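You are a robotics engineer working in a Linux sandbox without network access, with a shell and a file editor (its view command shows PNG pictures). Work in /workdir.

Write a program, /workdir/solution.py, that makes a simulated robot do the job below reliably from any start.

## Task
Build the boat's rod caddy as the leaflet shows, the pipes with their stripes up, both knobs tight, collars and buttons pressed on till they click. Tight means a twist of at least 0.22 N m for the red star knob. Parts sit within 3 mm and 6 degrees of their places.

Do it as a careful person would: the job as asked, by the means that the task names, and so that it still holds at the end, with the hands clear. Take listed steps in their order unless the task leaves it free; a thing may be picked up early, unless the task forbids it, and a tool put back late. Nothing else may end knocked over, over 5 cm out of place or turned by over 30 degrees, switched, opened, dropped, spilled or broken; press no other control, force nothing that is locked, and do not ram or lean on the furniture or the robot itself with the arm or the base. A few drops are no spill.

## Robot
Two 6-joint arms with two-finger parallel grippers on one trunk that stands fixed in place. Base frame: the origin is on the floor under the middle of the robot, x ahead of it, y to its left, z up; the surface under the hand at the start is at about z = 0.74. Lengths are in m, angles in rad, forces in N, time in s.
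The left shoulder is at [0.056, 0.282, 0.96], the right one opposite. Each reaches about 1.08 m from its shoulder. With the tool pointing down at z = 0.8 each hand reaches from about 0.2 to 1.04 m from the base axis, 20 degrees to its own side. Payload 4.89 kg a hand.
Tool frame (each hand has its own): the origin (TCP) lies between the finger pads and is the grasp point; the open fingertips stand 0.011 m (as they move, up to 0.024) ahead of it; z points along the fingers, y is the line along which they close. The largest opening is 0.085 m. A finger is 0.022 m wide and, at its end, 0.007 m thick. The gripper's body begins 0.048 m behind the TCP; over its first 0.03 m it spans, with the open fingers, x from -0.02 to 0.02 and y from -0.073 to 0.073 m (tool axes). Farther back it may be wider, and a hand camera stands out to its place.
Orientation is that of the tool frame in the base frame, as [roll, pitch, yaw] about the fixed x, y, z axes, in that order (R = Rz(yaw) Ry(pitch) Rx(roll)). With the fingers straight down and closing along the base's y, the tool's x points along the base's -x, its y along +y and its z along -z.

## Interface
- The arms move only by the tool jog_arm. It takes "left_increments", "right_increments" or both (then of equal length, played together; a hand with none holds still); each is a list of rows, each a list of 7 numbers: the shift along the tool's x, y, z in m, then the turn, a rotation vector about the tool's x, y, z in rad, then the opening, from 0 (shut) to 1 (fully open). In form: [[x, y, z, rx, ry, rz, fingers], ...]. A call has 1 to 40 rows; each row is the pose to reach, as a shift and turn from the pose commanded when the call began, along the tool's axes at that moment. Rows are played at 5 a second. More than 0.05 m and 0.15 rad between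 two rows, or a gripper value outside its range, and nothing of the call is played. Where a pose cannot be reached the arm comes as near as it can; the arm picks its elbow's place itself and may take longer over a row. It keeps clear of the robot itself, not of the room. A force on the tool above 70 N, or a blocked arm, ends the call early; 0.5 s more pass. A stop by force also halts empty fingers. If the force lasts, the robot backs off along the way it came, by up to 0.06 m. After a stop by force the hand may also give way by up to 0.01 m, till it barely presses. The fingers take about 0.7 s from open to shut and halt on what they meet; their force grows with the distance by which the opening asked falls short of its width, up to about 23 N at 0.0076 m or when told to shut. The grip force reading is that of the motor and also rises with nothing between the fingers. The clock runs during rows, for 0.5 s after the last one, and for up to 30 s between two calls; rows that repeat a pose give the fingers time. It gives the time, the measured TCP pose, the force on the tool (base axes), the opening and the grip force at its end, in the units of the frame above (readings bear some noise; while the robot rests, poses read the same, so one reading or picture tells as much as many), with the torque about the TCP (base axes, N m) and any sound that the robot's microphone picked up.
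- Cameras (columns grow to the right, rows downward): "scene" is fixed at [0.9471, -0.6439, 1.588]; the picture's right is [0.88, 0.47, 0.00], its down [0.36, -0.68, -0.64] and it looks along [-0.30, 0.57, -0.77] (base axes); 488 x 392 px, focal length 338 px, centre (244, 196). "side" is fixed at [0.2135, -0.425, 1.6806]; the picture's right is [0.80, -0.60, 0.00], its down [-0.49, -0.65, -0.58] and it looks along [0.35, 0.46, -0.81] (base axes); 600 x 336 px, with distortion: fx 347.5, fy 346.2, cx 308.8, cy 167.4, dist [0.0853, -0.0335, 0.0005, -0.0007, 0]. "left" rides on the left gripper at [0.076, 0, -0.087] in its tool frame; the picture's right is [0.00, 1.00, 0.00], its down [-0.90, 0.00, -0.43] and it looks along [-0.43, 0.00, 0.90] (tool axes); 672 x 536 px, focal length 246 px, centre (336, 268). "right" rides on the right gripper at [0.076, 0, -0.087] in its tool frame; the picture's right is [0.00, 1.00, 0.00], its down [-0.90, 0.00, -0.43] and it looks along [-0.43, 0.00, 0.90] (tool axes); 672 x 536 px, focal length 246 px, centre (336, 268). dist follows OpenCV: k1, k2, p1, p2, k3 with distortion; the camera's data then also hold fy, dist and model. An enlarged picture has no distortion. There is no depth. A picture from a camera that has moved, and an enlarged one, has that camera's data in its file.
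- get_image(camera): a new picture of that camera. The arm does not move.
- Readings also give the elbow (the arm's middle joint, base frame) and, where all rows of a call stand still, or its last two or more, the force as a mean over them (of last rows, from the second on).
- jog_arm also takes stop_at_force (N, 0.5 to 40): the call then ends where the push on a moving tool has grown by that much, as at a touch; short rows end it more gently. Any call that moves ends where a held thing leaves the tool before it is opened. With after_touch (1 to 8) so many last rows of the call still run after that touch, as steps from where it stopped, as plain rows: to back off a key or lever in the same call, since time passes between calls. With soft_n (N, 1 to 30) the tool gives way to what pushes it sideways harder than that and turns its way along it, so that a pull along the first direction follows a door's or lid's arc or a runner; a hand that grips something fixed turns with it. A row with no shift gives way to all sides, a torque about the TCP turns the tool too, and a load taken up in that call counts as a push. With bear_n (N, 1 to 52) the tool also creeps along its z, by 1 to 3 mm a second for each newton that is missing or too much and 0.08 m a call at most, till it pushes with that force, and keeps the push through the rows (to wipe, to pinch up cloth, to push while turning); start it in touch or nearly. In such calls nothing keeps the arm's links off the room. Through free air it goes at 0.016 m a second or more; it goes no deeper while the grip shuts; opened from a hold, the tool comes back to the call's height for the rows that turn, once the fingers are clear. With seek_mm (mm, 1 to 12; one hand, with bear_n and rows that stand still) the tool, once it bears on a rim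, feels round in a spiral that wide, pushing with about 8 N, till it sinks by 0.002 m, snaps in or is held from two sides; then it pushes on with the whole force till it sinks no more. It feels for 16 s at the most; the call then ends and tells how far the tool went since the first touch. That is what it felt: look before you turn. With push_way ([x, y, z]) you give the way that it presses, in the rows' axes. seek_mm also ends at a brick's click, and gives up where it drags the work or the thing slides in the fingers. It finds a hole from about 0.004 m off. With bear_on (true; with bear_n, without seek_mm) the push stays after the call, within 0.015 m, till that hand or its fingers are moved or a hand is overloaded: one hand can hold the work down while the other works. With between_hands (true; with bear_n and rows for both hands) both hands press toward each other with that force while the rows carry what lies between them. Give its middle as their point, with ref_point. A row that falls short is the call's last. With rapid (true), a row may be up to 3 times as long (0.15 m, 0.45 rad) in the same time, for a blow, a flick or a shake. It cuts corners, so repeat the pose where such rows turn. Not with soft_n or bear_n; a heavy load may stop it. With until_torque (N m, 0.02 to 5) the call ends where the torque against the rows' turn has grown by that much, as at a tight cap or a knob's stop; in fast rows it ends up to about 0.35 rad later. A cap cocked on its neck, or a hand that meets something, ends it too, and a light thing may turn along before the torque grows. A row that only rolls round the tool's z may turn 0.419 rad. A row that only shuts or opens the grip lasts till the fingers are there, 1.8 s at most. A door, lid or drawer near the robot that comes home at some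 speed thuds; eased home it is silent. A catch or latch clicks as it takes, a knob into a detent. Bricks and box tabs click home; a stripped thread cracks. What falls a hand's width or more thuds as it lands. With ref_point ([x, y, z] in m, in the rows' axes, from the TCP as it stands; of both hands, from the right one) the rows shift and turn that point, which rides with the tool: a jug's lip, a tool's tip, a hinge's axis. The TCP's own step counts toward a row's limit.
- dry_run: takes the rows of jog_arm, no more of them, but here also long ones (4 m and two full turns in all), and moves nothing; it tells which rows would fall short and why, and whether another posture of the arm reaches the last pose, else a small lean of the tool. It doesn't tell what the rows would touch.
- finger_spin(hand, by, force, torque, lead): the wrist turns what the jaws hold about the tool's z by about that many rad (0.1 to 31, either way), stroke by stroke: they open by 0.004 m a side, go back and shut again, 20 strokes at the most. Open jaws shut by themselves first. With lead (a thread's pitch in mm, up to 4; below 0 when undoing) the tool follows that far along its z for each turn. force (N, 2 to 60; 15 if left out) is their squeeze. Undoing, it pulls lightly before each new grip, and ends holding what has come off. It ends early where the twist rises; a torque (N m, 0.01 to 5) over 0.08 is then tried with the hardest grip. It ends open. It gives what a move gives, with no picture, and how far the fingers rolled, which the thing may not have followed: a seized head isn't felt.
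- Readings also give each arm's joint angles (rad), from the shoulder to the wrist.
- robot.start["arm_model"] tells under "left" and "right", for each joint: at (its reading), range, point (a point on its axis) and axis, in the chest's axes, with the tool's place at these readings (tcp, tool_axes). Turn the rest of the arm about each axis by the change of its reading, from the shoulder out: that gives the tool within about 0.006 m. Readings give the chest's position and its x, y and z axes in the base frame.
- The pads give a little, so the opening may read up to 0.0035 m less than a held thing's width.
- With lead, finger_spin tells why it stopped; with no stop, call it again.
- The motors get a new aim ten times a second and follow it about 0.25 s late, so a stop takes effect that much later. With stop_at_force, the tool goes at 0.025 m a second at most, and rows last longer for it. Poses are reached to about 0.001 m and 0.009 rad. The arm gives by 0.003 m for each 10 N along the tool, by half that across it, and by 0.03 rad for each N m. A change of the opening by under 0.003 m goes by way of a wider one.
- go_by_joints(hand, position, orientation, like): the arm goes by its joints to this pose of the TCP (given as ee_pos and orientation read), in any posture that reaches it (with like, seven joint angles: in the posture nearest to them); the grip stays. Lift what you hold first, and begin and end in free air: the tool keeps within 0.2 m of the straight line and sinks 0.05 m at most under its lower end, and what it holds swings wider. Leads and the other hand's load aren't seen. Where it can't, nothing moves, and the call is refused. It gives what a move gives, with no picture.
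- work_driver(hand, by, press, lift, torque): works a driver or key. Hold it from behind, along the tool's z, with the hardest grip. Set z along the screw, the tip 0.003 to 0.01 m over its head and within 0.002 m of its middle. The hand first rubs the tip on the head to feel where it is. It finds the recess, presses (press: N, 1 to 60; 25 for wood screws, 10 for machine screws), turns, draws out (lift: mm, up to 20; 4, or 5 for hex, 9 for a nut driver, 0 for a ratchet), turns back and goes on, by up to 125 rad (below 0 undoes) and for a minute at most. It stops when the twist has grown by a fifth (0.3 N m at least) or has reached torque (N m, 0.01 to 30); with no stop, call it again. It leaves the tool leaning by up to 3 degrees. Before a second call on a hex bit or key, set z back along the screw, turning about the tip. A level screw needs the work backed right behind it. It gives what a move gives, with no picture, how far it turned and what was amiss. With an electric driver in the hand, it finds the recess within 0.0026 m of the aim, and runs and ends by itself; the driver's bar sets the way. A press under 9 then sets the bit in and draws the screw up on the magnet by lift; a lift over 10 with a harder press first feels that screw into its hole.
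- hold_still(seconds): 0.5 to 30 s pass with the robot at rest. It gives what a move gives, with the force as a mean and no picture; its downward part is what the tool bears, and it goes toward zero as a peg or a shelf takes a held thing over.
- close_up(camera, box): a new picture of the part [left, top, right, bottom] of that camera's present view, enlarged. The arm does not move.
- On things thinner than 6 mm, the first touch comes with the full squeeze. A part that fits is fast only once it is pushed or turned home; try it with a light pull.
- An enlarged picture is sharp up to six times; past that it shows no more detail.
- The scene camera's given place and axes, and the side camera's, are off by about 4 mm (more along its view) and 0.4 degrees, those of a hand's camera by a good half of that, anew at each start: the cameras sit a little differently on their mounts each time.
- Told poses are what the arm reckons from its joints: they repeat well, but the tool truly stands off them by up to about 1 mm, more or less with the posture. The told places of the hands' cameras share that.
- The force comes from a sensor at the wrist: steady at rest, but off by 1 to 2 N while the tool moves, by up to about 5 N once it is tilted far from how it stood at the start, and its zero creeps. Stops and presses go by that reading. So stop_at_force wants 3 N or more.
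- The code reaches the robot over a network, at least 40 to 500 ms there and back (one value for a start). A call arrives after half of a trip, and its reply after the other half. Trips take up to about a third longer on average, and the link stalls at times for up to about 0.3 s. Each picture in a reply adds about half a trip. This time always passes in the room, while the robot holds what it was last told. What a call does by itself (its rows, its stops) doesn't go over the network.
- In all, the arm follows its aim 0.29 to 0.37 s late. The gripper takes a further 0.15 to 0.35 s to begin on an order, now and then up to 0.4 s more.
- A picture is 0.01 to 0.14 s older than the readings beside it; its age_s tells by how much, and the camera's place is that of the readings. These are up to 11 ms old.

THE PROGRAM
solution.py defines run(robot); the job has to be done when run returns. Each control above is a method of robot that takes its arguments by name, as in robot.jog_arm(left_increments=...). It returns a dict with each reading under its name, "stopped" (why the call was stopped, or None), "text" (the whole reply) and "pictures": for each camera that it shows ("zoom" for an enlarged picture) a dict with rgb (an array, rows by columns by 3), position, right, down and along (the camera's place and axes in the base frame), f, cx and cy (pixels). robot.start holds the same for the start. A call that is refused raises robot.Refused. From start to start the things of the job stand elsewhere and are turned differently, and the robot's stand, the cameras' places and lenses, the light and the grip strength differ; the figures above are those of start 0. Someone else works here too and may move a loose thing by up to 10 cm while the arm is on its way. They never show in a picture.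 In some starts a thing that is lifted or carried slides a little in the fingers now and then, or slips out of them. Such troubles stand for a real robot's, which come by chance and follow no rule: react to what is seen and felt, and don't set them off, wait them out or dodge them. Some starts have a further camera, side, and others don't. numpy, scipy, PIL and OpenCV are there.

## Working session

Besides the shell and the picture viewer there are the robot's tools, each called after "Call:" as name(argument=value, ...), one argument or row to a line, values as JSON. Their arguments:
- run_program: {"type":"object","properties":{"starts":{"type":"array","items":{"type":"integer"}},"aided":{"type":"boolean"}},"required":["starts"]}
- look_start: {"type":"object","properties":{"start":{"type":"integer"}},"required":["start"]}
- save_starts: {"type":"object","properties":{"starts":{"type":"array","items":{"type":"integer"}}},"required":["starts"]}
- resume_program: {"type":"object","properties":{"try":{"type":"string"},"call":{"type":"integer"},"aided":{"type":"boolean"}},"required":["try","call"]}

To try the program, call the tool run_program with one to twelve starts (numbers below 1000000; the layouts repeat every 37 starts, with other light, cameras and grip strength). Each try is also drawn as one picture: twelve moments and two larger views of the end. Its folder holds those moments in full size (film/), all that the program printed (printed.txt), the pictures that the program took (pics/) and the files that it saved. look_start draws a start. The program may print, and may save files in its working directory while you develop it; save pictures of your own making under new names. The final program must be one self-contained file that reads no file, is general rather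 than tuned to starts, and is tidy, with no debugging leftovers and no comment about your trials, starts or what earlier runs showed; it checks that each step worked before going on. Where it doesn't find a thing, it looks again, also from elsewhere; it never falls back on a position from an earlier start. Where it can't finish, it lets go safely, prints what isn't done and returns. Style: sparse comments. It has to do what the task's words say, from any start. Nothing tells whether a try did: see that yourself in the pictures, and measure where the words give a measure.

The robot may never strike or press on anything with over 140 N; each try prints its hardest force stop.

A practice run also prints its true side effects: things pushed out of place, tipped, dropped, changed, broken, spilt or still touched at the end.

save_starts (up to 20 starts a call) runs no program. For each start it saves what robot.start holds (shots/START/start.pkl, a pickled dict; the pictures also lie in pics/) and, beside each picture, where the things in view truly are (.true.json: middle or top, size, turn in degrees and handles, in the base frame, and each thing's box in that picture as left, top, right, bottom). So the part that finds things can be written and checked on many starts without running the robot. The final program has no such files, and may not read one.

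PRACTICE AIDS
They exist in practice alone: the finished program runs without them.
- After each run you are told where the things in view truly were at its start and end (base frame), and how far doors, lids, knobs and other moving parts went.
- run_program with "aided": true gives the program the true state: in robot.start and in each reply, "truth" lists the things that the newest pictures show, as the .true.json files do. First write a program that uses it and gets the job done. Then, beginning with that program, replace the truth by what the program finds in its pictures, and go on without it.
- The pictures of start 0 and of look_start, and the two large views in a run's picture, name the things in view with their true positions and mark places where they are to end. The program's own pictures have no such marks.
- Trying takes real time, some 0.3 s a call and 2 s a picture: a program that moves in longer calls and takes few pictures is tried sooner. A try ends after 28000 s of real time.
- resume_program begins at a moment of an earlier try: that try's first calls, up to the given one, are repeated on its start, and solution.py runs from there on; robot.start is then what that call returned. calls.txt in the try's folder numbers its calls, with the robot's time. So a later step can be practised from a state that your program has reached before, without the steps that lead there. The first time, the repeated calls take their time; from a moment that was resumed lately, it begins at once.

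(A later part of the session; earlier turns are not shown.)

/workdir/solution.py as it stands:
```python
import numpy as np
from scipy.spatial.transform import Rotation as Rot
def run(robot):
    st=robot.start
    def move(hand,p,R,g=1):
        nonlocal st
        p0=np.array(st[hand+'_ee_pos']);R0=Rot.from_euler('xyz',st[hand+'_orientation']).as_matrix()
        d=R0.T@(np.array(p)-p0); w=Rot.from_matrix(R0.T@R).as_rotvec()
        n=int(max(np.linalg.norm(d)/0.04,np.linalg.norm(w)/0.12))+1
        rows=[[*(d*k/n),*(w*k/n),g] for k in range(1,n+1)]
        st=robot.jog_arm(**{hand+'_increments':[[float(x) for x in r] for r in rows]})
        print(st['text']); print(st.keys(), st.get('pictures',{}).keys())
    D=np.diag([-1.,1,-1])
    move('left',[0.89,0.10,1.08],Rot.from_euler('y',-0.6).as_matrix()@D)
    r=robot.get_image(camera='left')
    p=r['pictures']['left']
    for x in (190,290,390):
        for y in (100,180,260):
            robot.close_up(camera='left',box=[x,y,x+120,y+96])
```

View /workdir/pics/b.png

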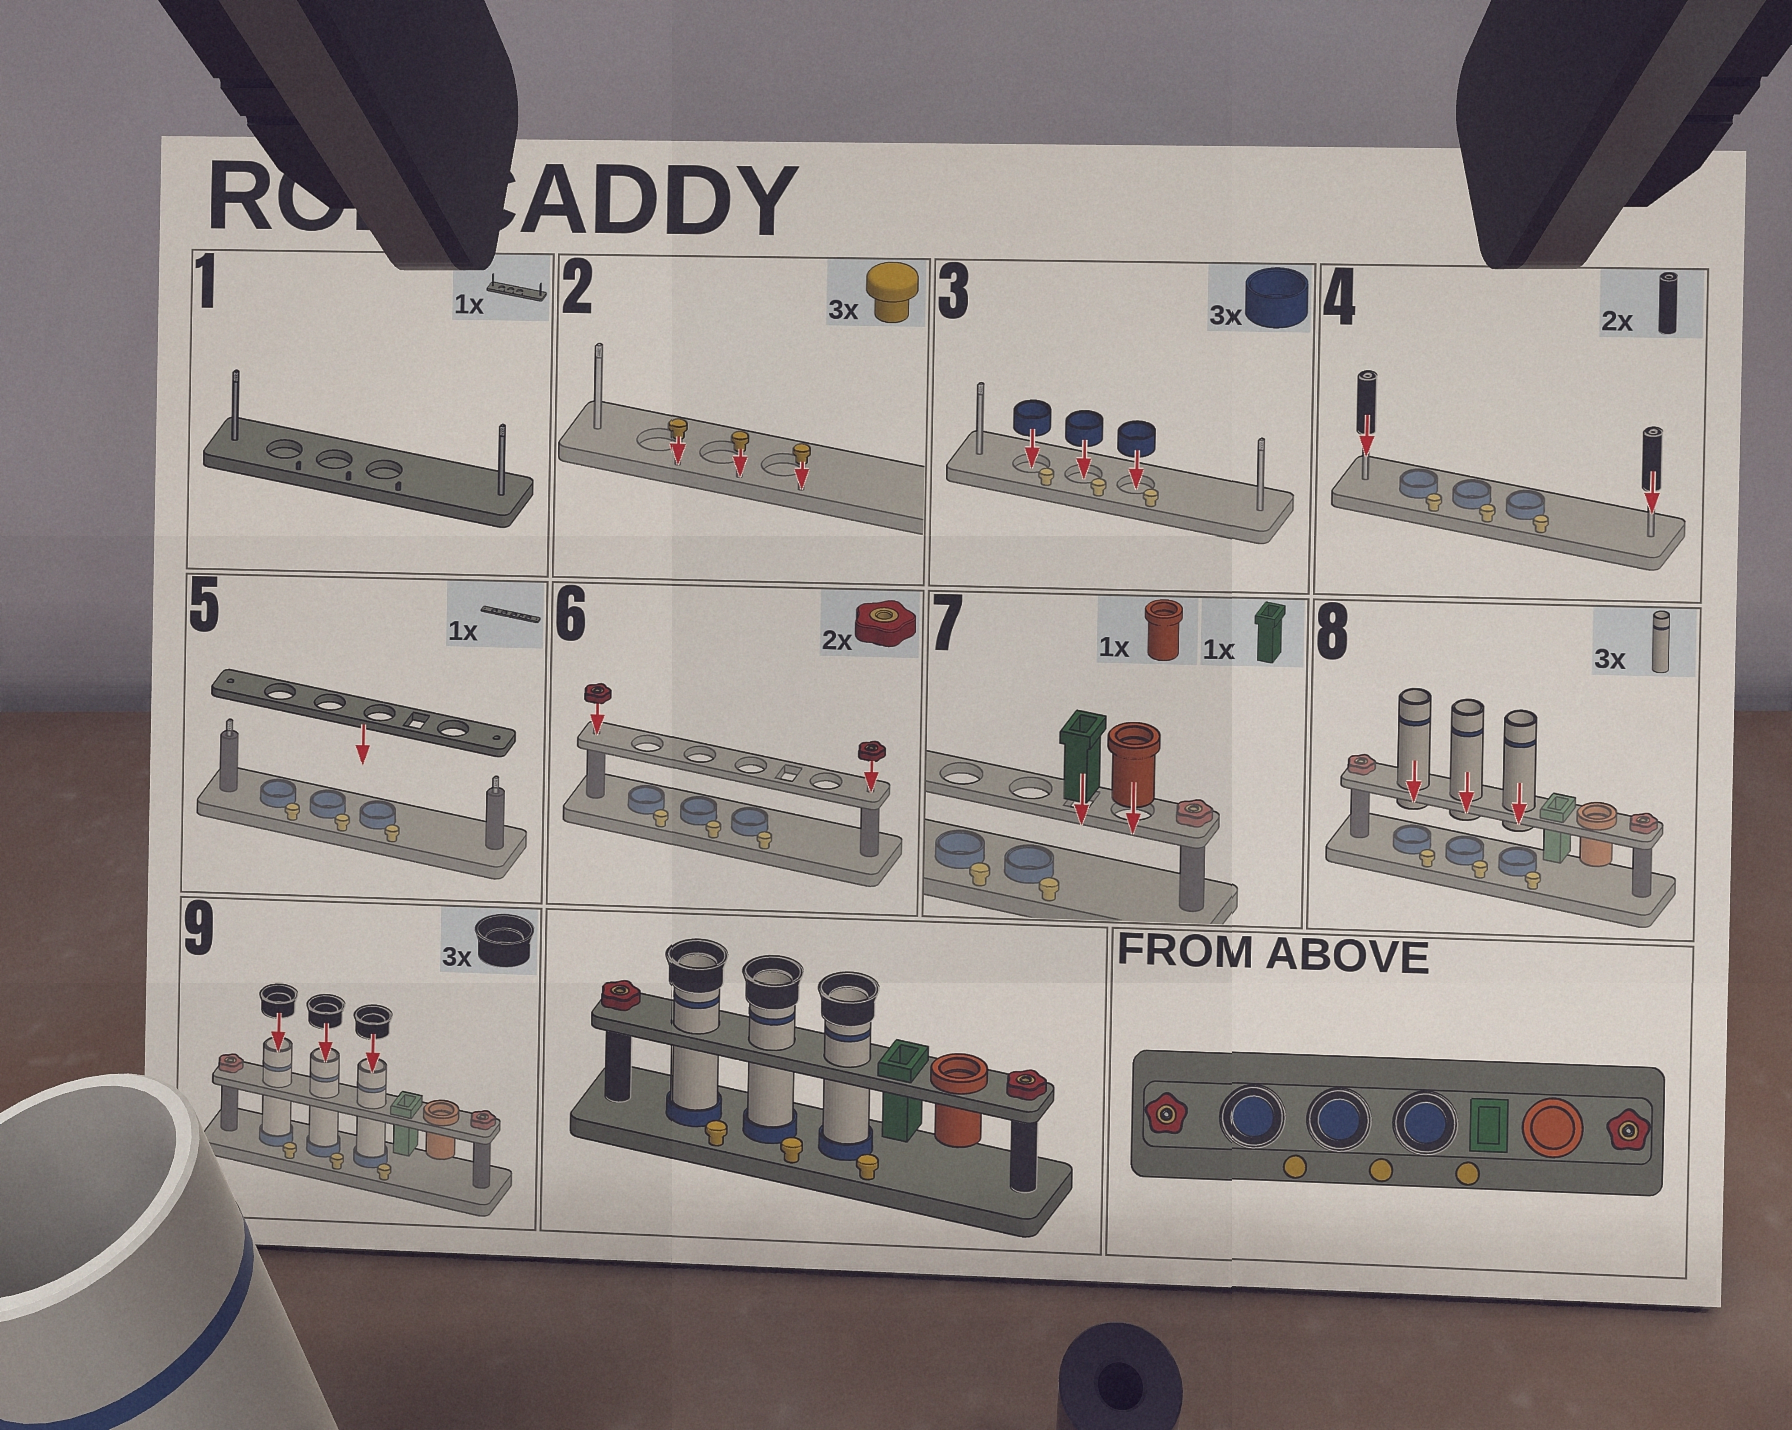

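```bash
cd /workdir; python3 - <<'EOF'
import pickle, json, glob, numpy as np
from PIL import Image
for s in range(20):
    d=pickle.load(open(f'shots/{s}/start.pkl','rb'))
    print(s, d['left_ee_pos'], d['right_ee_pos'], d['left_orientation'],d['chest position'], {k:(v['rgb'].shape[:2],round(v['f'])) for k,v in d['pictures'].items()})
    th={}
    for f in glob.glob(f'shots/{s}/pics/*.true.json'):
        for t in json.load(open(f))['things']:
            th[(t['name'],tuple(t['centre']))]=t
    import collections
    c=collections.defaultdict(list)
    for (n,p),t in th.items(): c[n].append(t)
    for n in sorted(c):
        print('    ',n,[ (t['centre'],t['yaw'],t['tilt']) if t['tilt'] or 'yoke' in n else t['centre'][:2] for t in c[n]], c[n][0]['size'], c[n][0]['foot_top_z'])
EOF
```

```text
0 [0.6601, 0.2664, 1.0242] [0.6306, -0.3296, 1.0909] [-3.141, 0.0, 3.14] [0.0001, -0.0002, 0.9599] {'scene': ((392, 488), 338), 'right': ((536, 672), 246), 'left': ((536, 672), 246), 'side': ((336, 600), 348)}
     black post [[0.921, 0.074], [0.725, -0.303]] [0.023, 0.024, 0.085] [0.74, 0.825]
     blue butt cup [[0.577, -0.296], [0.869, -0.422], [0.804, -0.274]] [0.048, 0.048, 0.028] [0.74, 0.768]
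     flared collar [[0.575, 0.182], [0.736, 0.41], [0.878, 0.361]] [0.054, 0.054, 0.027] [0.74, 0.767]
     green pliers sheath [[0.628, -0.412]] [0.032, 0.046, 0.08] [0.74, 0.82]
     holed yoke board [([0.837, 0.042, 0.746], -90.0, 0)] [0.44, 0.058, 0.012] [0.74, 0.752]
     orange lure cup [[0.923, -0.136]] [0.05, 0.05, 0.073] [0.74, 0.813]
     white rod pipe [[0.622, 0.328], [0.829, 0.488], [0.91, 0.248]] [0.041, 0.041, 0.165] [0.74, 0.905]
     yellow leash button [[0.605, 0.461], [0.571, 0.011]] [0.02, 0.02, 0.018] [0.74, 0.758]
1 [0.4944, 0.2644, 1.0474] [0.5281, -0.1867, 1.0484] [-3.141, 0.0, -3.142] [-0.0001, 0.0, 0.96] {'scene': ((392, 488), 414), 'right': ((536, 672), 246), 'left': ((536, 672), 246), 'side': ((336, 600), 398)}
     black post [[0.628, 0.028], [0.611, -0.116]] [0.023, 0.024, 0.085] [0.74, 0.825]
     blue butt cup [[0.871, -0.198], [0.792, -0.319], [0.678, -0.324]] [0.048, 0.048, 0.028] [0.74, 0.768]
     flared collar [[0.627, 0.383], [0.825, 0.543], [0.597, 0.504]] [0.054, 0.054, 0.027] [0.74, 0.767]
     green pliers sheath [[0.636, -0.235]] [0.032, 0.046, 0.08] [0.74, 0.82]
     holed yoke board [([0.878, 0.216, 0.746], -89.0, 0)] [0.44, 0.058, 0.012] [0.74, 0.752]
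     orange lure cup [[0.793, -0.234]] [0.05, 0.05, 0.073] [0.74, 0.813]
     white rod pipe [[0.697, 0.404], [0.686, 0.478], [0.763, 0.423]] [0.041, 0.041, 0.165] [0.74, 0.905]
     yellow leash button [[0.614, 0.274], [0.813, 0.192]] [0.02, 0.02, 0.018] [0.74, 0.758]
2 [0.6102, 0.3189, 1.0307] [0.5806, -0.187, 1.05] [3.141, 0.0, 3.141] [-0.0, -0.0002, 0.9601] {'scene': ((392, 488), 346), 'right': ((536, 672), 246), 'left': ((536, 672), 246), 'side': ((336, 600), 433)}
     black post [[0.914, -0.113], [0.664, 0.051]] [0.023, 0.024, 0.085] [0.74, 0.825]
     blue butt cup [[0.909, -0.195], [0.715, -0.065], [0.799, -0.238]] [0.048, 0.048, 0.028] [0.74, 0.768]
     flared collar [[0.72, 0.208], [0.753, 0.479], [0.7, 0.642]] [0.054, 0.054, 0.027] [0.74, 0.767]
     green pliers sheath [[0.989, -0.22]] [0.032, 0.046, 0.08] [0.74, 0.82]
     holed yoke board [([0.983, 0.144, 0.746], -95.0, 0)] [0.44, 0.058, 0.012] [0.74, 0.752]
     orange lure cup [[0.829, -0.146]] [0.05, 0.05, 0.073] [0.74, 0.813]
     white rod pipe [[0.998, 0.451], [0.857, 0.557], [0.965, 0.531]] [0.041, 0.041, 0.165] [0.74, 0.905]
     yellow leash button [[0.728, 0.554], [0.87, 0.463]] [0.02, 0.02, 0.018] [0.74, 0.758]
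3 [0.6527, 0.2473, 1.0158] [0.531, -0.2642, 1.0724] [-3.141, 0.0, 3.141] [-0.0, 0.0001, 0.9599] {'scene': ((392, 488), 452), 'right': ((536, 672), 246), 'left': ((536, 672), 246), 'side': ((336, 600), 440)}
     black post [[0.607, 0.03], [0.895, -0.15]] [0.023, 0.024, 0.085] [0.74, 0.825]
     blue butt cup [[0.793, -0.243], [0.835, -0.077], [0.664, -0.302]] [0.048, 0.048, 0.028] [0.74, 0.768]
     flared collar [[0.7, 0.477], [0.801, 0.501], [0.637, 0.569]] [0.054, 0.054, 0.027] [0.74, 0.767]
     green pliers sheath [[0.601, -0.033]] [0.032, 0.046, 0.08] [0.74, 0.82]
     holed yoke board [([0.852, 0.202, 0.746], -91.0, 0)] [0.44, 0.058, 0.012] [0.74, 0.752]
     orange lure cup [[0.744, -0.129]] [0.05, 0.05, 0.073] [0.74, 0.813]
     white rod pipe [[0.815, 0.617], [0.72, 0.58], [0.648, 0.664]] [0.041, 0.041, 0.165] [0.74, 0.905]
     yellow leash button [[0.591, 0.376], [0.624, 0.473]] [0.02, 0.02, 0.018] [0.74, 0.758]
4 [0.5745, 0.3188, 1.0843] [0.5828, -0.1771, 0.9951] [-3.142, 0.0, 3.142] [0.0001, -0.0, 0.96] {'scene': ((392, 488), 446), 'right': ((536, 672), 246), 'left': ((536, 672), 246), 'side': ((336, 600), 352)}
     black post [[0.599, 0.035], [0.561, -0.047]] [0.023, 0.024, 0.085] [0.74, 0.825]
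     blue butt cup [[0.703, -0.167], [0.601, -0.189], [0.634, -0.315]] [0.048, 0.048, 0.028] [0.74, 0.768]
     flared collar [[0.59, 0.367], [0.566, 0.456], [0.92, 0.537]] [0.054, 0.054, 0.027] [0.74, 0.767]
     green pliers sheath [[0.734, -0.25]] [0.032, 0.046, 0.08] [0.74, 0.82]
     holed yoke board [([0.837, 0.142, 0.746], -90.0, 0)] [0.44, 0.058, 0.012] [0.74, 0.752]
     orange lure cup [[0.818, -0.322]] [0.05, 0.05, 0.073] [0.74, 0.813]
     white rod pipe [[0.632, 0.56], [0.716, 0.508], [0.911, 0.391]] [0.041, 0.041, 0.165] [0.74, 0.905]
     yellow leash button [[0.856, 0.406], [0.656, 0.449]] [0.02, 0.02, 0.018] [0.74, 0.758]
5 [0.5322, 0.2668, 1.0142] [0.5347, -0.1686, 1.0671] [-3.141, 0.002, 3.14] [-0.0001, -0.0001, 0.9601] {'scene': ((392, 488), 390), 'right': ((536, 672), 246), 'left': ((536, 672), 246), 'side': ((336, 600), 404)}
     black post [[0.797, -0.265], [0.619, -0.01]] [0.023, 0.024, 0.085] [0.74, 0.825]
     blue butt cup [[0.649, -0.191], [0.545, -0.318], [0.929, -0.2]] [0.048, 0.048, 0.028] [0.74, 0.768]
     flared collar [[0.642, 0.401], [0.656, 0.536], [0.817, 0.394]] [0.054, 0.054, 0.027] [0.74, 0.767]
     green pliers sheath [[0.934, -0.312]] [0.032, 0.046, 0.08] [0.74, 0.82]
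     holed yoke board [([0.842, 0.112, 0.746], -90.0, 0)] [0.44, 0.058, 0.012] [0.74, 0.752]
     orange lure cup [[0.643, -0.277]] [0.05, 0.05, 0.073] [0.74, 0.813]
     white rod pipe [[0.576, 0.137], [0.583, 0.203], [0.784, 0.472]] [0.041, 0.041, 0.165] [0.74, 0.905]
     yellow leash button [[0.64, 0.225], [0.585, 0.046]] [0.02, 0.02, 0.018] [0.74, 0.758]
6 [0.6401, 0.3566, 1.013] [0.5465, -0.1245, 1.0808] [-3.14, 0.002, -3.142] [0.0, 0.0001, 0.9598] {'scene': ((392, 488), 398), 'right': ((536, 672), 246), 'left': ((536, 672), 246), 'side': ((336, 600), 349)}
     black post [[0.776, -0.171], [0.703, -0.042]] [0.023, 0.024, 0.085] [0.74, 0.825]
     blue butt cup [[0.704, -0.194], [0.81, -0.239], [1.057, -0.087]] [0.048, 0.048, 0.028] [0.74, 0.768]
     flared collar [[0.699, 0.458], [0.901, 0.539], [0.694, 0.569]] [0.054, 0.054, 0.027] [0.74, 0.767]
     green pliers sheath [[0.696, -0.284]] [0.032, 0.046, 0.08] [0.74, 0.82]
     holed yoke board [([0.951, 0.154, 0.746], -92.0, 0)] [0.44, 0.058, 0.012] [0.74, 0.752]
     orange lure cup [[0.948, -0.254]] [0.05, 0.05, 0.073] [0.74, 0.813]
     white rod pipe [[0.783, 0.422], [0.797, 0.604], [0.998, 0.479]] [0.041, 0.041, 0.165] [0.74, 0.905]
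     yellow leash button [[0.862, 0.412], [0.965, 0.412]] [0.02, 0.02, 0.018] [0.74, 0.758]
7 [0.5372, 0.1624, 1.0858] [0.6044, -0.4267, 1.0407] [-3.142, 0.0, -3.141] [-0.0001, -0.0001, 0.96] {'scene': ((392, 488), 407), 'right': ((536, 672), 246), 'left': ((536, 672), 246), 'side': ((336, 600), 440)}
     black post [[0.859, -0.261], [0.759, -0.25]] [0.023, 0.024, 0.085] [0.74, 0.825]
     blue butt cup [[0.613, -0.231], [0.655, -0.312], [0.599, -0.407]] [0.048, 0.048, 0.028] [0.74, 0.768]
     flared collar [[0.607, 0.281], [0.725, 0.409], [0.61, 0.082]] [0.054, 0.054, 0.027] [0.74, 0.767]
     green pliers sheath [[0.684, -0.398]] [0.032, 0.046, 0.08] [0.74, 0.82]
     holed yoke board [([0.837, 0.042, 0.746], -90.0, 0)] [0.44, 0.058, 0.012] [0.74, 0.752]
     orange lure cup [[0.792, -0.374]] [0.05, 0.05, 0.073] [0.74, 0.813]
     white rod pipe [[0.686, 0.325], [0.809, 0.402], [0.63, 0.408]] [0.041, 0.041, 0.165] [0.74, 0.905]
     yellow leash button [[0.622, -0.146], [0.613, 0.338]] [0.02, 0.02, 0.018] [0.74, 0.758]
8 [0.5345, 0.1695, 0.9934] [0.6251, -0.2648, 1.0] [3.14, 0.0, -3.141] [0.0001, -0.0, 0.96] {'scene': ((392, 488), 377), 'right': ((536, 672), 246), 'left': ((536, 672), 246), 'side': ((336, 600), 399)}
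     black post [[0.664, -0.039], [0.747, -0.184]] [0.023, 0.024, 0.085] [0.74, 0.825]
     blue butt cup [[0.736, -0.412], [0.663, -0.177], [0.662, -0.307]] [0.048, 0.048, 0.028] [0.74, 0.768]
     flared collar [[0.621, 0.298], [0.702, 0.471], [0.621, 0.499]] [0.054, 0.054, 0.027] [0.74, 0.767]
     green pliers sheath [[0.885, -0.178]] [0.032, 0.046, 0.08] [0.74, 0.82]
     holed yoke board [([0.886, 0.108, 0.746], -91.0, 0)] [0.44, 0.058, 0.012] [0.74, 0.752]
     orange lure cup [[0.745, -0.303]] [0.05, 0.05, 0.073] [0.74, 0.813]
     white rod pipe [[0.898, 0.454], [0.731, 0.556], [0.817, 0.375]] [0.041, 0.041, 0.165] [0.74, 0.905]
     yellow leash button [[0.969, 0.239], [0.752, 0.391]] [0.02, 0.02, 0.018] [0.74, 0.758]
9 [0.5963, 0.3121, 1.0902] [0.5117, -0.2293, 1.0914] [-3.141, 0.0, 3.14] [0.0, -0.0, 0.9599] {'scene': ((392, 488), 409), 'right': ((536, 672), 246), 'left': ((536, 672), 246), 'side': ((336, 600), 397)}
     black post [[0.597, -0.378], [0.757, -0.217]] [0.023, 0.024, 0.085] [0.74, 0.825]
     blue butt cup [[0.874, -0.276], [0.761, -0.315], [0.652, -0.253]] [0.048, 0.048, 0.028] [0.74, 0.768]
     flared collar [[0.609, 0.377], [0.617, 0.496], [0.585, 0.655]] [0.054, 0.054, 0.027] [0.74, 0.767]
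     green pliers sheath [[0.606, -0.116]] [0.032, 0.046, 0.08] [0.74, 0.82]
     holed yoke board [([0.844, 0.147, 0.746], -90.0, 0)] [0.44, 0.058, 0.012] [0.74, 0.752]
     orange lure cup [[0.885, -0.127]] [0.05, 0.05, 0.073] [0.74, 0.813]
     white rod pipe [[0.81, 0.418], [0.696, 0.459], [0.975, 0.373]] [0.041, 0.041, 0.165] [0.74, 0.905]
     yellow leash button [[0.914, 0.198], [0.626, 0.013]] [0.02, 0.02, 0.018] [0.74, 0.758]
10 [0.4938, 0.2649, 1.0705] [0.5922, -0.1519, 1.0863] [-3.141, 0.002, 3.139] [-0.0, -0.0, 0.9601] {'scene': ((392, 488), 390), 'right': ((536, 672), 246), 'left': ((536, 672), 246), 'side': ((336, 600), 423)}
     black post [[0.634, -0.061], [0.877, -0.169]] [0.023, 0.024, 0.085] [0.74, 0.825]
     blue butt cup [[0.645, -0.166], [0.702, -0.276], [0.621, -0.296]] [0.048, 0.048, 0.028] [0.74, 0.768]
     flared collar [[0.625, 0.371], [0.721, 0.423], [0.768, 0.605]] [0.054, 0.054, 0.027] [0.74, 0.767]
     green pliers sheath [[0.795, -0.156]] [0.032, 0.046, 0.08] [0.74, 0.82]
     holed yoke board [([0.887, 0.142, 0.746], -90.0, 0)] [0.44, 0.058, 0.012] [0.74, 0.752]
     orange lure cup [[0.971, -0.038]] [0.05, 0.05, 0.073] [0.74, 0.813]
     white rod pipe [[0.814, 0.505], [0.668, 0.51], [0.873, 0.417]] [0.041, 0.041, 0.165] [0.74, 0.905]
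     yellow leash button [[0.644, 0.453], [0.654, 0.083]] [0.02, 0.02, 0.018] [0.74, 0.758]
11 [0.6231, 0.3309, 1.0208] [0.5485, -0.1147, 1.0438] [3.141, 0.0, -3.142] [-0.0, -0.0001, 0.96] {'scene': ((392, 488), 538), 'right': ((536, 672), 246), 'left': ((536, 672), 246), 'side': ((336, 600), 368)}
     black post [[1.005, 0.051], [0.998, -0.058]] [0.023, 0.024, 0.085] [0.74, 0.825]
     blue butt cup [[0.86, -0.112], [0.71, -0.242], [0.814, -0.287]] [0.048, 0.048, 0.028] [0.74, 0.768]
     flared collar [[0.706, 0.41], [1.032, 0.426], [0.734, 0.507]] [0.054, 0.054, 0.027] [0.74, 0.767]
     green pliers sheath [[0.819, -0.199]] [0.032, 0.046, 0.08] [0.74, 0.82]
     holed yoke board [([0.937, 0.192, 0.746], -90.0, 0)] [0.44, 0.058, 0.012] [0.74, 0.752]
     orange lure cup [[0.715, -0.045]] [0.05, 0.05, 0.073] [0.74, 0.813]
     white rod pipe [[0.918, 0.586], [0.734, 0.66], [0.885, 0.49]] [0.041, 0.041, 0.165] [0.74, 0.905]
     yellow leash button [[0.674, 0.346], [0.674, 0.176]] [0.02, 0.02, 0.018] [0.74, 0.758]
12 [0.5305, 0.3224, 1.0693] [0.5545, -0.0798, 1.0421] [3.141, -0.002, -3.142] [0.0001, -0.0, 0.9599] {'scene': ((392, 488), 331), 'right': ((536, 672), 246), 'left': ((536, 672), 246), 'side': ((336, 600), 367)}
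     black post [[0.644, -0.225], [0.907, 0.18]] [0.023, 0.024, 0.085] [0.74, 0.825]
     blue butt cup [[0.883, -0.052], [0.646, -0.084], [0.898, -0.244]] [0.048, 0.048, 0.028] [0.74, 0.768]
     flared collar [[0.562, 0.368], [0.662, 0.47], [0.592, 0.609]] [0.054, 0.054, 0.027] [0.74, 0.767]
     green pliers sheath [[0.563, -0.014]] [0.032, 0.046, 0.08] [0.74, 0.82]
     holed yoke board [([0.832, 0.216, 0.746], -90.0, 0)] [0.44, 0.058, 0.012] [0.74, 0.752]
     orange lure cup [[0.591, 0.166]] [0.05, 0.05, 0.073] [0.74, 0.813]
     white rod pipe [[0.606, 0.262], [0.559, 0.492], [0.961, 0.482]] [0.041, 0.041, 0.165] [0.74, 0.905]
     yellow leash button [[0.913, 0.369], [0.668, 0.562]] [0.02, 0.02, 0.018] [0.74, 0.758]
13 [0.57, 0.4315, 1.0701] [0.6246, -0.1338, 1.0565] [3.141, 0.0, -3.142] [0.0002, -0.0001, 0.9599] {'scene': ((392, 488), 352), 'right': ((536, 672), 246), 'left': ((536, 672), 246), 'side': ((336, 600), 389)}
     black post [[0.611, 0.123], [0.846, -0.008]] [0.023, 0.024, 0.085] [0.74, 0.825]
     blue butt cup [[0.603, -0.147], [0.706, -0.212], [0.958, -0.184]] [0.048, 0.048, 0.028] [0.74, 0.768]
     flared collar [[0.596, 0.624], [0.585, 0.537], [0.717, 0.712]] [0.054, 0.054, 0.027] [0.74, 0.767]
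     green pliers sheath [[0.629, -0.213]] [0.032, 0.046, 0.08] [0.74, 0.82]
     holed yoke board [([0.839, 0.247, 0.746], -92.0, 0)] [0.44, 0.058, 0.012] [0.74, 0.752]
     orange lure cup [[0.777, -0.095]] [0.05, 0.05, 0.073] [0.74, 0.813]
     white rod pipe [[0.944, 0.586], [0.812, 0.513], [0.724, 0.531]] [0.041, 0.041, 0.165] [0.74, 0.905]
     yellow leash button [[0.831, 0.592], [0.586, 0.299]] [0.02, 0.02, 0.018] [0.74, 0.758]
14 [0.6563, 0.3382, 0.9972] [0.6006, -0.0978, 1.0668] [-3.141, 0.0, 3.142] [0.0001, 0.0001, 0.9601] {'scene': ((392, 488), 404), 'right': ((536, 672), 246), 'left': ((536, 672), 246), 'side': ((336, 600), 426)}
     black post [[0.843, -0.2], [0.762, -0.305]] [0.023, 0.024, 0.085] [0.74, 0.825]
     blue butt cup [[0.593, -0.067], [0.639, -0.145], [0.902, -0.271]] [0.048, 0.048, 0.028] [0.74, 0.768]
     flared collar [[0.727, 0.551], [0.735, 0.432], [0.913, 0.438]] [0.054, 0.054, 0.027] [0.74, 0.767]
     green pliers sheath [[0.666, -0.249]] [0.032, 0.046, 0.08] [0.74, 0.82]
     holed yoke board [([0.837, 0.142, 0.746], -90.0, 0)] [0.44, 0.058, 0.012] [0.74, 0.752]
     orange lure cup [[0.646, -0.351]] [0.05, 0.05, 0.073] [0.74, 0.813]
     white rod pipe [[0.607, 0.104], [0.599, 0.61], [0.932, 0.284]] [0.041, 0.041, 0.165] [0.74, 0.905]
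     yellow leash button [[0.617, 0.217], [0.907, 0.06]] [0.02, 0.02, 0.018] [0.74, 0.758]
15 [0.5533, 0.3705, 1.0176] [0.5866, -0.1509, 1.0915] [-3.142, 0.0, -3.142] [0.0, -0.0, 0.9597] {'scene': ((392, 488), 527), 'right': ((536, 672), 246), 'left': ((536, 672), 246), 'side': ((336, 600), 354)}
     black post [[0.706, -0.147], [0.891, -0.179]] [0.023, 0.024, 0.085] [0.74, 0.825]
     blue butt cup [[0.693, 0.051], [0.93, -0.26], [0.728, -0.217]] [0.048, 0.048, 0.028] [0.74, 0.768]
     flared collar [[0.686, 0.34], [0.925, 0.485], [0.843, 0.453]] [0.054, 0.054, 0.027] [0.74, 0.767]
     green pliers sheath [[0.826, -0.152]] [0.032, 0.046, 0.08] [0.74, 0.82]
     holed yoke board [([0.939, 0.153, 0.746], -87.0, 0)] [0.44, 0.058, 0.012] [0.74, 0.752]
     orange lure cup [[0.739, -0.337]] [0.05, 0.05, 0.073] [0.74, 0.813]
     white rod pipe [[0.724, 0.531], [0.709, 0.609], [0.999, 0.548]] [0.041, 0.041, 0.165] [0.74, 0.905]
     yellow leash button [[0.778, 0.473], [1.008, 0.057]] [0.02, 0.02, 0.018] [0.74, 0.758]
16 [0.5441, 0.3096, 1.0756] [0.5381, -0.1574, 1.0495] [3.141, 0.0, 3.14] [0.0002, -0.0001, 0.9599] {'scene': ((392, 488), 538), 'right': ((536, 672), 246), 'left': ((536, 672), 246), 'side': ((336, 600), 368)}
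     black post [[0.862, -0.288], [0.807, -0.329]] [0.023, 0.024, 0.085] [0.74, 0.825]
     blue butt cup [[0.589, -0.094], [0.762, -0.23], [0.67, -0.288]] [0.048, 0.048, 0.028] [0.74, 0.768]
     flared collar [[0.605, 0.326], [0.707, 0.603], [0.623, 0.424]] [0.054, 0.054, 0.027] [0.74, 0.767]
     green pliers sheath [[0.836, -0.199]] [0.032, 0.046, 0.08] [0.74, 0.82]
     holed yoke board [([0.87, 0.085, 0.746], -93.0, 0)] [0.44, 0.058, 0.012] [0.74, 0.752]
     orange lure cup [[0.91, -0.194]] [0.05, 0.05, 0.073] [0.74, 0.813]
     white rod pipe [[0.878, 0.376], [0.62, 0.498], [0.791, 0.423]] [0.041, 0.041, 0.165] [0.74, 0.905]
     yellow leash button [[0.689, 0.449], [0.572, 0.051]] [0.02, 0.02, 0.018] [0.74, 0.758]
17 [0.5741, 0.2701, 1.0553] [0.5239, -0.2009, 1.0014] [3.141, -0.002, 3.14] [0.0, -0.0, 0.96] {'scene': ((392, 488), 356), 'right': ((536, 672), 246), 'left': ((536, 672), 246), 'side': ((336, 600), 426)}
     black post [[0.782, -0.117], [0.658, -0.05]] [0.023, 0.024, 0.085] [0.74, 0.825]
     blue butt cup [[0.605, 0.039], [0.657, -0.145], [0.585, -0.245]] [0.048, 0.048, 0.028] [0.74, 0.768]
     flared collar [[0.786, 0.569], [0.684, 0.567], [0.776, 0.665]] [0.054, 0.054, 0.027] [0.74, 0.767]
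     green pliers sheath [[0.553, -0.063]] [0.032, 0.046, 0.08] [0.74, 0.82]
     holed yoke board [([0.855, 0.23, 0.746], -87.0, 0)] [0.44, 0.058, 0.012] [0.74, 0.752]
     orange lure cup [[0.735, -0.184]] [0.05, 0.05, 0.073] [0.74, 0.813]
     white rod pipe [[0.902, 0.663], [0.604, 0.654], [0.591, 0.551]] [0.041, 0.041, 0.165] [0.74, 0.905]
     yellow leash button [[0.599, 0.326], [0.618, 0.159]] [0.02, 0.02, 0.018] [0.74, 0.758]
18 [0.5435, 0.138, 1.0911] [0.6192, -0.3883, 0.9959] [3.141, 0.0, 3.14] [-0.0, -0.0, 0.9601] {'scene': ((392, 488), 444), 'right': ((536, 672), 246), 'left': ((536, 672), 246), 'side': ((336, 600), 444)}
     black post [[0.799, -0.322], [0.665, -0.281]] [0.023, 0.024, 0.085] [0.74, 0.825]
     blue butt cup [[0.655, -0.183], [0.88, -0.202], [0.771, -0.219]] [0.048, 0.048, 0.028] [0.74, 0.768]
     flared collar [[0.694, 0.531], [0.858, 0.483], [0.972, 0.332]] [0.054, 0.054, 0.027] [0.74, 0.767]
     green pliers sheath [[0.72, -0.347]] [0.032, 0.046, 0.08] [0.74, 0.82]
     holed yoke board [([0.887, 0.092, 0.746], -90.0, 0)] [0.44, 0.058, 0.012] [0.74, 0.752]
     orange lure cup [[0.927, -0.283]] [0.05, 0.05, 0.073] [0.74, 0.813]
     white rod pipe [[0.623, 0.147], [0.713, 0.388], [0.972, 0.113]] [0.041, 0.041, 0.165] [0.74, 0.905]
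     yellow leash button [[0.677, 0.012], [0.802, 0.36]] [0.02, 0.02, 0.018] [0.74, 0.758]
19 [0.6252, 0.4287, 1.0037] [0.5839, -0.1156, 1.0239] [-3.141, 0.002, 3.142] [-0.0001, -0.0, 0.9601] {'scene': ((392, 488), 474), 'right': ((536, 672), 246), 'left': ((536, 672), 246), 'side': ((336, 600), 444)}
     black post [[0.812, -0.002], [0.8, -0.159]] [0.023, 0.024, 0.085] [0.74, 0.825]
     blue butt cup [[0.611, -0.01], [0.667, -0.143], [0.579, -0.162]] [0.048, 0.048, 0.028] [0.74, 0.768]
     flared collar [[0.842, 0.641], [0.67, 0.497], [0.726, 0.652]] [0.054, 0.054, 0.027] [0.74, 0.767]
     green pliers sheath [[0.8, -0.218]] [0.032, 0.046, 0.08] [0.74, 0.82]
     holed yoke board [([0.829, 0.256, 0.746], -90.0, 0)] [0.44, 0.058, 0.012] [0.74, 0.752]
     orange lure cup [[0.71, -0.263]] [0.05, 0.05, 0.073] [0.74, 0.813]
     white rod pipe [[0.605, 0.339], [0.909, 0.499], [0.594, 0.418]] [0.041, 0.041, 0.165] [0.74, 0.905]
     yellow leash button [[0.546, -0.03], [0.589, 0.234]] [0.02, 0.02, 0.018] [0.74, 0.758]
```

```bash
cd /workdir; python3 - <<'EOF'
import pickle, numpy as np
from PIL import Image
for k in range(2):
    W=Image.new('RGB',(488*4,392*3))
    for i in range(10):
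        d=pickle.load(open(f'shots/{k*10+i}/start.pkl','rb'))
        W.paste(Image.fromarray(d['pictures']['scene']['rgb']),(488*(i%4),392*(i//4)))
    W.save(f'pics/scenes{k}.png')
EOF
```

```text
(no output)
```

View /workdir/pics/scenes0.png

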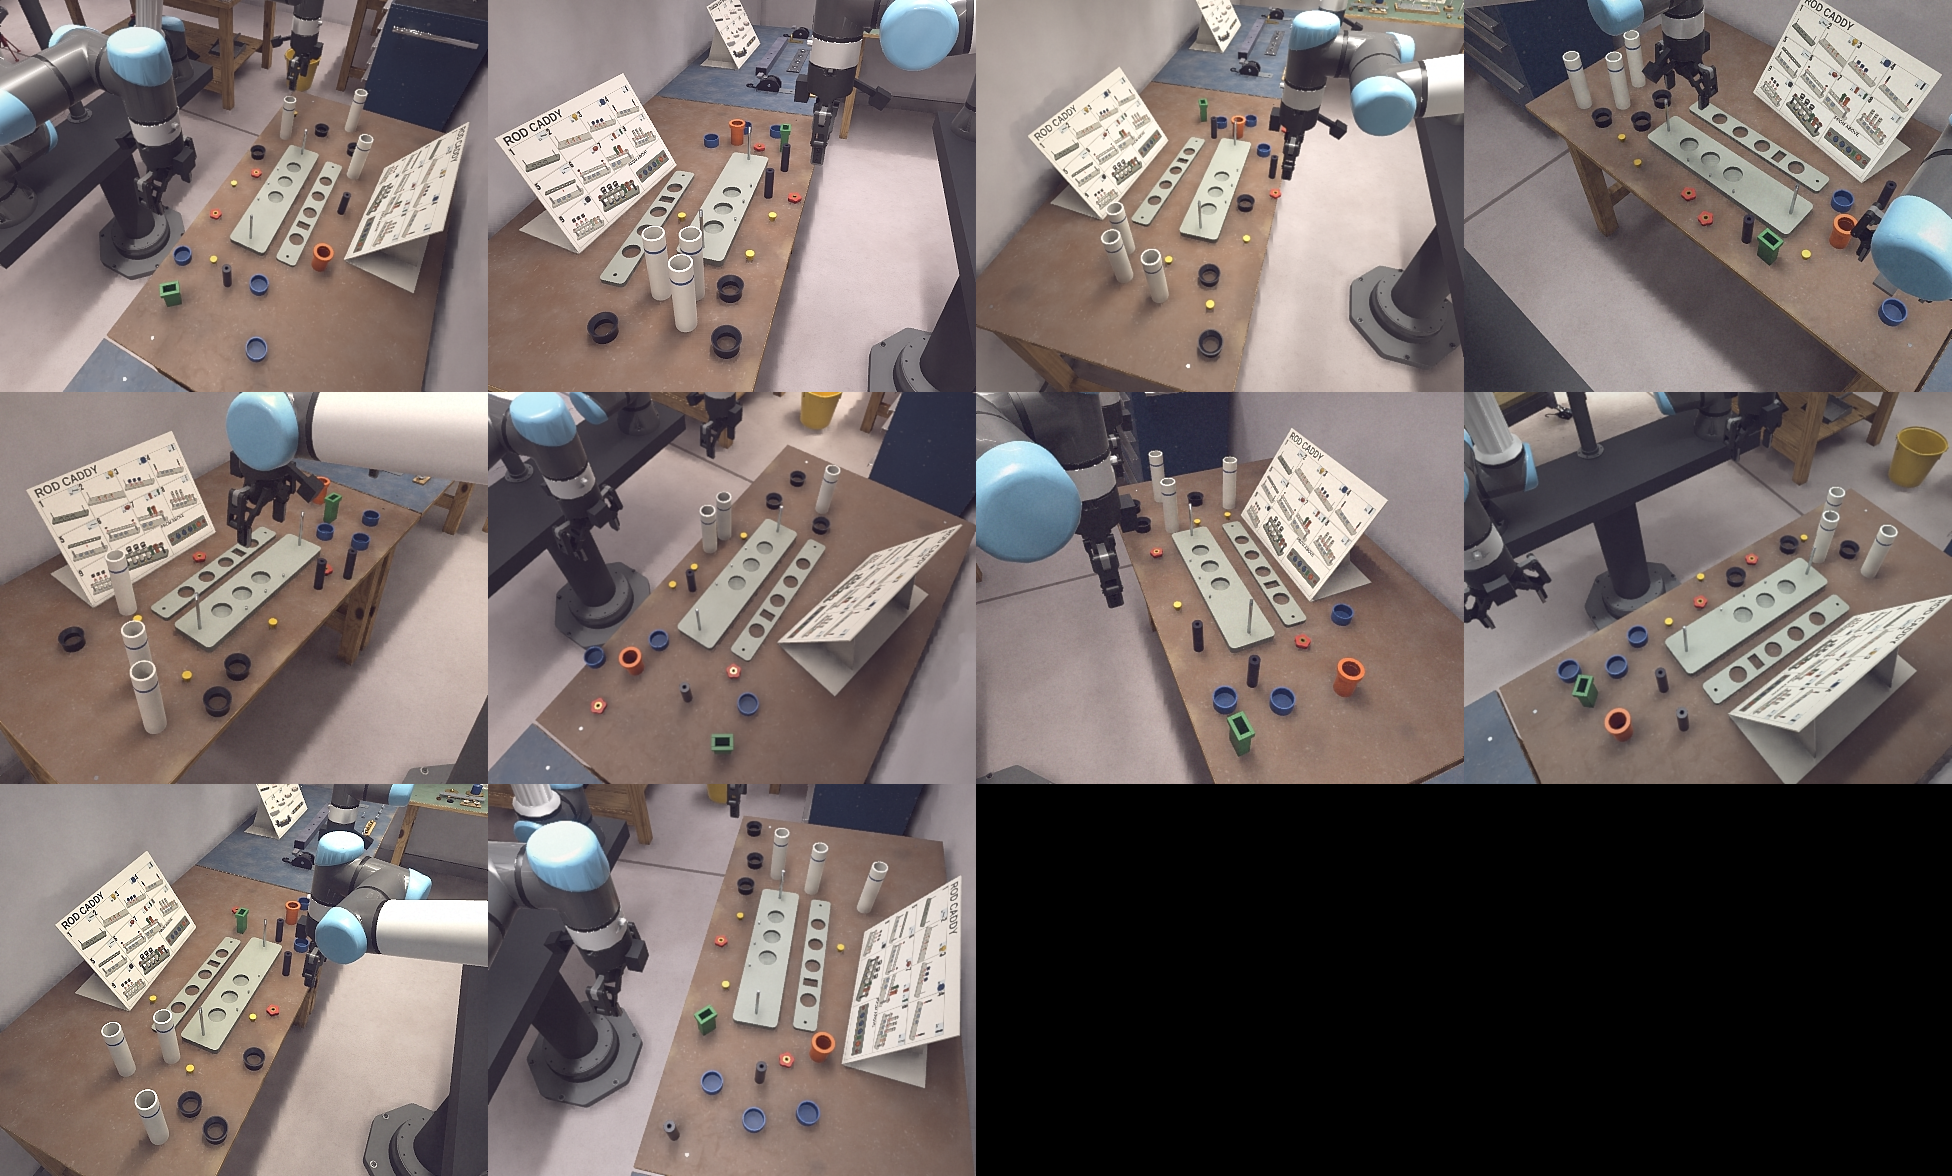

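```bash
mkdir -p /workdir/dev; cd /workdir; cat > dev/xlib.py <<'EOF'
import numpy as np, time, pickle
from scipy.spatial.transform import Rotation as Rot
DOWN=np.diag([-1.,1,-1])
def ori(yaw=0,tilt=0):
    return Rot.from_euler('z',yaw).as_matrix()@Rot.from_euler('y',-tilt).as_matrix()@DOWN
class X:
    def __init__(s,robot):
        s.r=robot; s.st=robot.start; s.g={'left':1,'right':1}; s.log=[]
    def pose(s,h):
        return np.array(s.st[h+'_ee_pos']),Rot.from_euler('xyz',s.st[h+'_orientation']).as_matrix()
    def move(s,h,p=None,R=None,g=None,step=0.04,hold=1,show=True,**kw):
        p0,R0=s.pose(h)
        if p is None:p=p0
        if R is None:R=R0
        if g is not None:s.g[h]=g
        d=R0.T@(np.array(p)-p0); w=Rot.from_matrix(R0.T@R).as_rotvec()
        n=int(max(np.linalg.norm(d)/step,np.linalg.norm(w)/0.13))+1
        rows=[[*(d*k/n),*(w*k/n),s.g[h]] for k in range(1,n+1)]
        rows+=[rows[-1]]*hold
        t=time.time()
        s.st=s.r.jog_arm(**{h+'_increments':[[float(x) for x in r] for r in rows]},**kw)
        if show: s.show(h,p,R,time.time()-t)
    def show(s,h,p=None,R=None,dt=0):
        p1,R1=s.pose(h)
        e='' if p is None else f'err {np.round((p1-p)*1e3,1)} {np.round(Rot.from_matrix(R1@R.T).as_rotvec()*1e3,1)}'
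        extra=[l for l in s.st['text'].split('\n') if not l.startswith(('left','right','chest','t:'))]
        print(f"t={s.st['t']} {h} {p1} {e} F={s.st[h+'_wrist_force']} M={s.st[h+'_moment']} w={s.st[h+'_grip_width']} gf={s.st[h+'_grasp_force']} stop={s.st['stopped']} {extra} real={dt:.1f}")
    def pic(s,h,box=None,tag=''):
        t=time.time()
        r=s.r.get_image(camera=h) if box is None else s.r.close_up(camera=h,box=box)
        p=list(r['pictures'].values())[0]
        s.log.append(dict(tag=tag,cam=h,pic=p,st={k:v for k,v in s.st.items() if k not in('pictures','text')}))
        print('pic',len(s.log)-1,tag,f'{time.time()-t:.1f}')
        return p
    def save(s):
        pickle.dump(s.log,open('log.pkl','wb'))
EOF
cat > dev/e1.py <<'EOF'
def run(robot):
    x=X(robot)
    x.move('right',[0.55,-0.45,1.09])
    for yaw,z in ((0,1.0),(1.5,1.0),(2.8,1.0),(1.4,1.0),(0,1.0),(-1.5,1.0),(0,0.93)):
        x.move('left',[0.77,0.05,z],ori(yaw))
        x.move('left',[0.77,0.05,z],ori(yaw))
        x.pic('left',tag=f'{yaw}')
    for y in (0.2,0.08,-0.1):
        x.move('left',[0.80,y,0.92],ori(0))
        x.pic('left',box=[168,60,504,328],tag=f'y{y}')
    x.move('left',[0.80,-0.1,1.05],ori(0))
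    x.move('right',[0.5,-0.45,1.09],ori(0))
    x.pic('scene',box=[150,60,350,220])
    x.pic('side')
    x.save()
EOF
cat dev/xlib.py dev/e1.py > solution.py
```

```text
(no output)
```

Call:
run_program(
  starts=[0],
  aided=true,
)

```text
start 0: the program ran to its end; ended at 45 s after 32 calls; force stops 0; side effects: none; picture: runs/005_start0/film.png
truly, at the start (base frame, m): blue butt cup middle [0.577, -0.296, 0.754], turned 98.0 degrees; white rod pipe middle [0.622, 0.328, 0.822], turned 57.0 degrees; blue butt cup middle [0.869, -0.422, 0.754], turned 109.0 degrees; white rod pipe middle [0.829, 0.488, 0.822], turned -104.0 degrees; blue butt cup middle [0.804, -0.274, 0.754], turned -9.0 degrees; white rod pipe middle [0.91, 0.248, 0.822], turned 105.0 degrees; black post middle [0.921, 0.074, 0.782], turned 5.0 degrees; black post middle [0.725, -0.303, 0.782], turned -154.0 degrees; holed yoke board middle [0.837, 0.042, 0.746], turned -90.0 degrees; green pliers sheath middle [0.628, -0.412, 0.78], turned -50.0 degrees; orange lure cup middle [0.923, -0.136, 0.776], turned 74.0 degrees; flared collar middle [0.575, 0.182, 0.753], turned -59.0 degrees; yellow leash button middle [0.605, 0.461, 0.749], turned -142.0 degrees; flared collar middle [0.736, 0.41, 0.753], turned 59.0 degrees; yellow leash button middle [0.571, 0.011, 0.749], turned 60.0 degrees; flared collar middle [0.878, 0.361, 0.753], turned 73.0 degrees
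truly, at the end (base frame, m): blue butt cup middle [0.577, -0.296, 0.754], turned 98.0 degrees; white rod pipe middle [0.622, 0.328, 0.822], turned 57.0 degrees; blue butt cup middle [0.869, -0.422, 0.754], turned 109.0 degrees; white rod pipe middle [0.829, 0.488, 0.822], turned -104.0 degrees; blue butt cup middle [0.804, -0.274, 0.754], turned -9.0 degrees; white rod pipe middle [0.91, 0.248, 0.822], turned 105.0 degrees; black post middle [0.921, 0.074, 0.782], turned 5.0 degrees; black post middle [0.725, -0.303, 0.782], turned -154.0 degrees; holed yoke board middle [0.837, 0.042, 0.746], turned -90.0 degrees; green pliers sheath middle [0.628, -0.412, 0.78], turned -50.0 degrees; orange lure cup middle [0.923, -0.136, 0.776], turned 74.0 degrees; flared collar middle [0.575, 0.182, 0.753], turned -59.0 degrees; flared collar middle [0.736, 0.41, 0.753], turned 59.0 degrees; yellow leash button middle [0.571, 0.011, 0.749], turned 60.0 degrees; flared collar middle [0.878, 0.361, 0.753], turned 73.0 degrees; yellow leash button middle [0.659, -0.265, 0.749], turned 64.0 degrees
0.3] M=[0.03, -0.03, -0.01] w=0.0852 gf=0.1 stop=None [] real=0.7
pic 1 1.5 1.2
t=13.9 left [0.7704 0.0521 1.    ] err [0.4 2.1 0. ] [  1.9  -5.  -45.4] F=[-0.2, -0.6, 0.2] M=[0.07, -0.04, 0.0] w=0.0852 gf=0.2 stop=None [] real=1.7
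t=15.2 left [0.7709 0.0527 0.9998] err [ 0.9  2.7 -0.2] [-11.3   0.  -47.4] F=[-0.4, -0.6, -0.5] M=[0.08, -0.09, 0.0] w=0.0852 gf=0.0 stop=None [] real=0.7
pic 2 2.8 1.3
t=18.7 left [0.77   0.0508 0.9999] err [ 0.   0.8 -0.1] [ 2.6  3.2 -0.4] F=[-0.2, -0.3, -0.4] M=[0.03, -0.05, 0.0] w=0.0852 gf=0.0 stop=None [] real=1.8
t=19.9 left [0.7696 0.0493 0.9998] err [-0.4 -0.7 -0.2] [2.6 3.2 1.6] F=[-0.1, 0.0, 0.0] M=[-0.02, -0.04, 0.0] w=0.0852 gf=0.1 stop=None [] real=1.2
pic 3 1.4 1.0
t=23.4 left [0.7701 0.0496 1.0005] err [ 0.1 -0.4  0.5] [-1.6 -2.  -1.6] F=[-0.7, -0.4, -0.5] M=[0.04, -0.12, 0.0] w=0.0852 gf=0.0 stop=None [] real=1.7
t=24.7 left [0.7697 0.0505 0.9998] err [-0.3  0.5 -0.2] [-1.6 -2.  -0.4] F=[-0.2, 0.2, -0.3] M=[-0.04, -0.06, 0.02] w=0.0852 gf=0.0 stop=None [] real=0.7
pic 4 0 1.4
t=28.4 left [0.7701 0.0501 1.001 ] err [0.1 0.1 1. ] [ 0.3 -3.6 -0.6] F=[-0.2, -0.5, 0.0] M=[0.06, -0.06, 0.0] w=0.0852 gf=0.0 stop=None [] real=2.5
t=29.6 left [0.77   0.0498 0.9994] err [ 0.  -0.2 -0.6] [ 0.1 -1.6  0.4] F=[-0.3, -0.2, 0.0] M=[0.0, -0.06, 0.01] w=0.0852 gf=0.0 stop=None [] real=0.7
pic 5 -1.5 1.2
t=33.4 left [0.7703 0.0505 0.9293] err [ 0.3  0.5 -0.7] [-3.6  7.   1.6] F=[0.1, -0.4, 0.1] M=[0.05, 0.0, -0.01] w=0.0852 gf=0.0 stop=None [] real=2.2
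t=34.6 left [0.7698 0.0494 0.9308] err [-0.2 -0.6  0.8] [1.6 0.  0.4] F=[-0.1, 0.0, 0.2] M=[0.01, -0.03, 0.0] w=0.0852 gf=0.1 stop=None [] real=0.8
pic 6 0 1.4
t=36.7 left [0.8002 0.2008 0.9203] err [0.2 0.8 0.3] [0.6 0.  1.6] F=[0.2, -0.4, -0.2] M=[0.04, -0.02, 0.0] w=0.0852 gf=0.0 stop=None [] real=1.1
pic 7 y0.2 1.4
t=38.9 left [0.7995 0.0793 0.9196] err [-0.5 -0.7 -0.4] [1.6 0.  0.4] F=[0.0, 0.1, -0.3] M=[-0.03, -0.03, 0.0] w=0.0852 gf=0.1 stop=None [] real=1.1
pic 8 y0.08 1.2
t=41.2 left [ 0.7987 -0.0992  0.9194] err [-1.3  0.8 -0.6] [-3.6 -5.   0.4] F=[-0.1, -0.2, 0.1] M=[0.02, -0.04, -0.02] w=0.0852 gf=0.1 stop=None [] real=1.3
pic 9 y-0.1 1.1
t=42.5 left [ 0.7986 -0.0991  0.9207] err [  -1.4    0.9 -129.3] [-4.6 -5.   0.4] F=[0.1, -0.2, -0.6] M=[0.01, 0.0, -0.01] w=0.0852 gf=0.1 stop=None [] real=0.7
t=44.0 right [ 0.5    -0.4497  1.0901] err [0.  0.3 0.1] [-0.4 -2.  -1.6] F=[0.5, 0.4, -0.3] M=[-0.06, 0.07, 0.0] w=0.0852 gf=0.0 stop=None [] real=1.2
pic 10  0.8
pic 11  0.9
```

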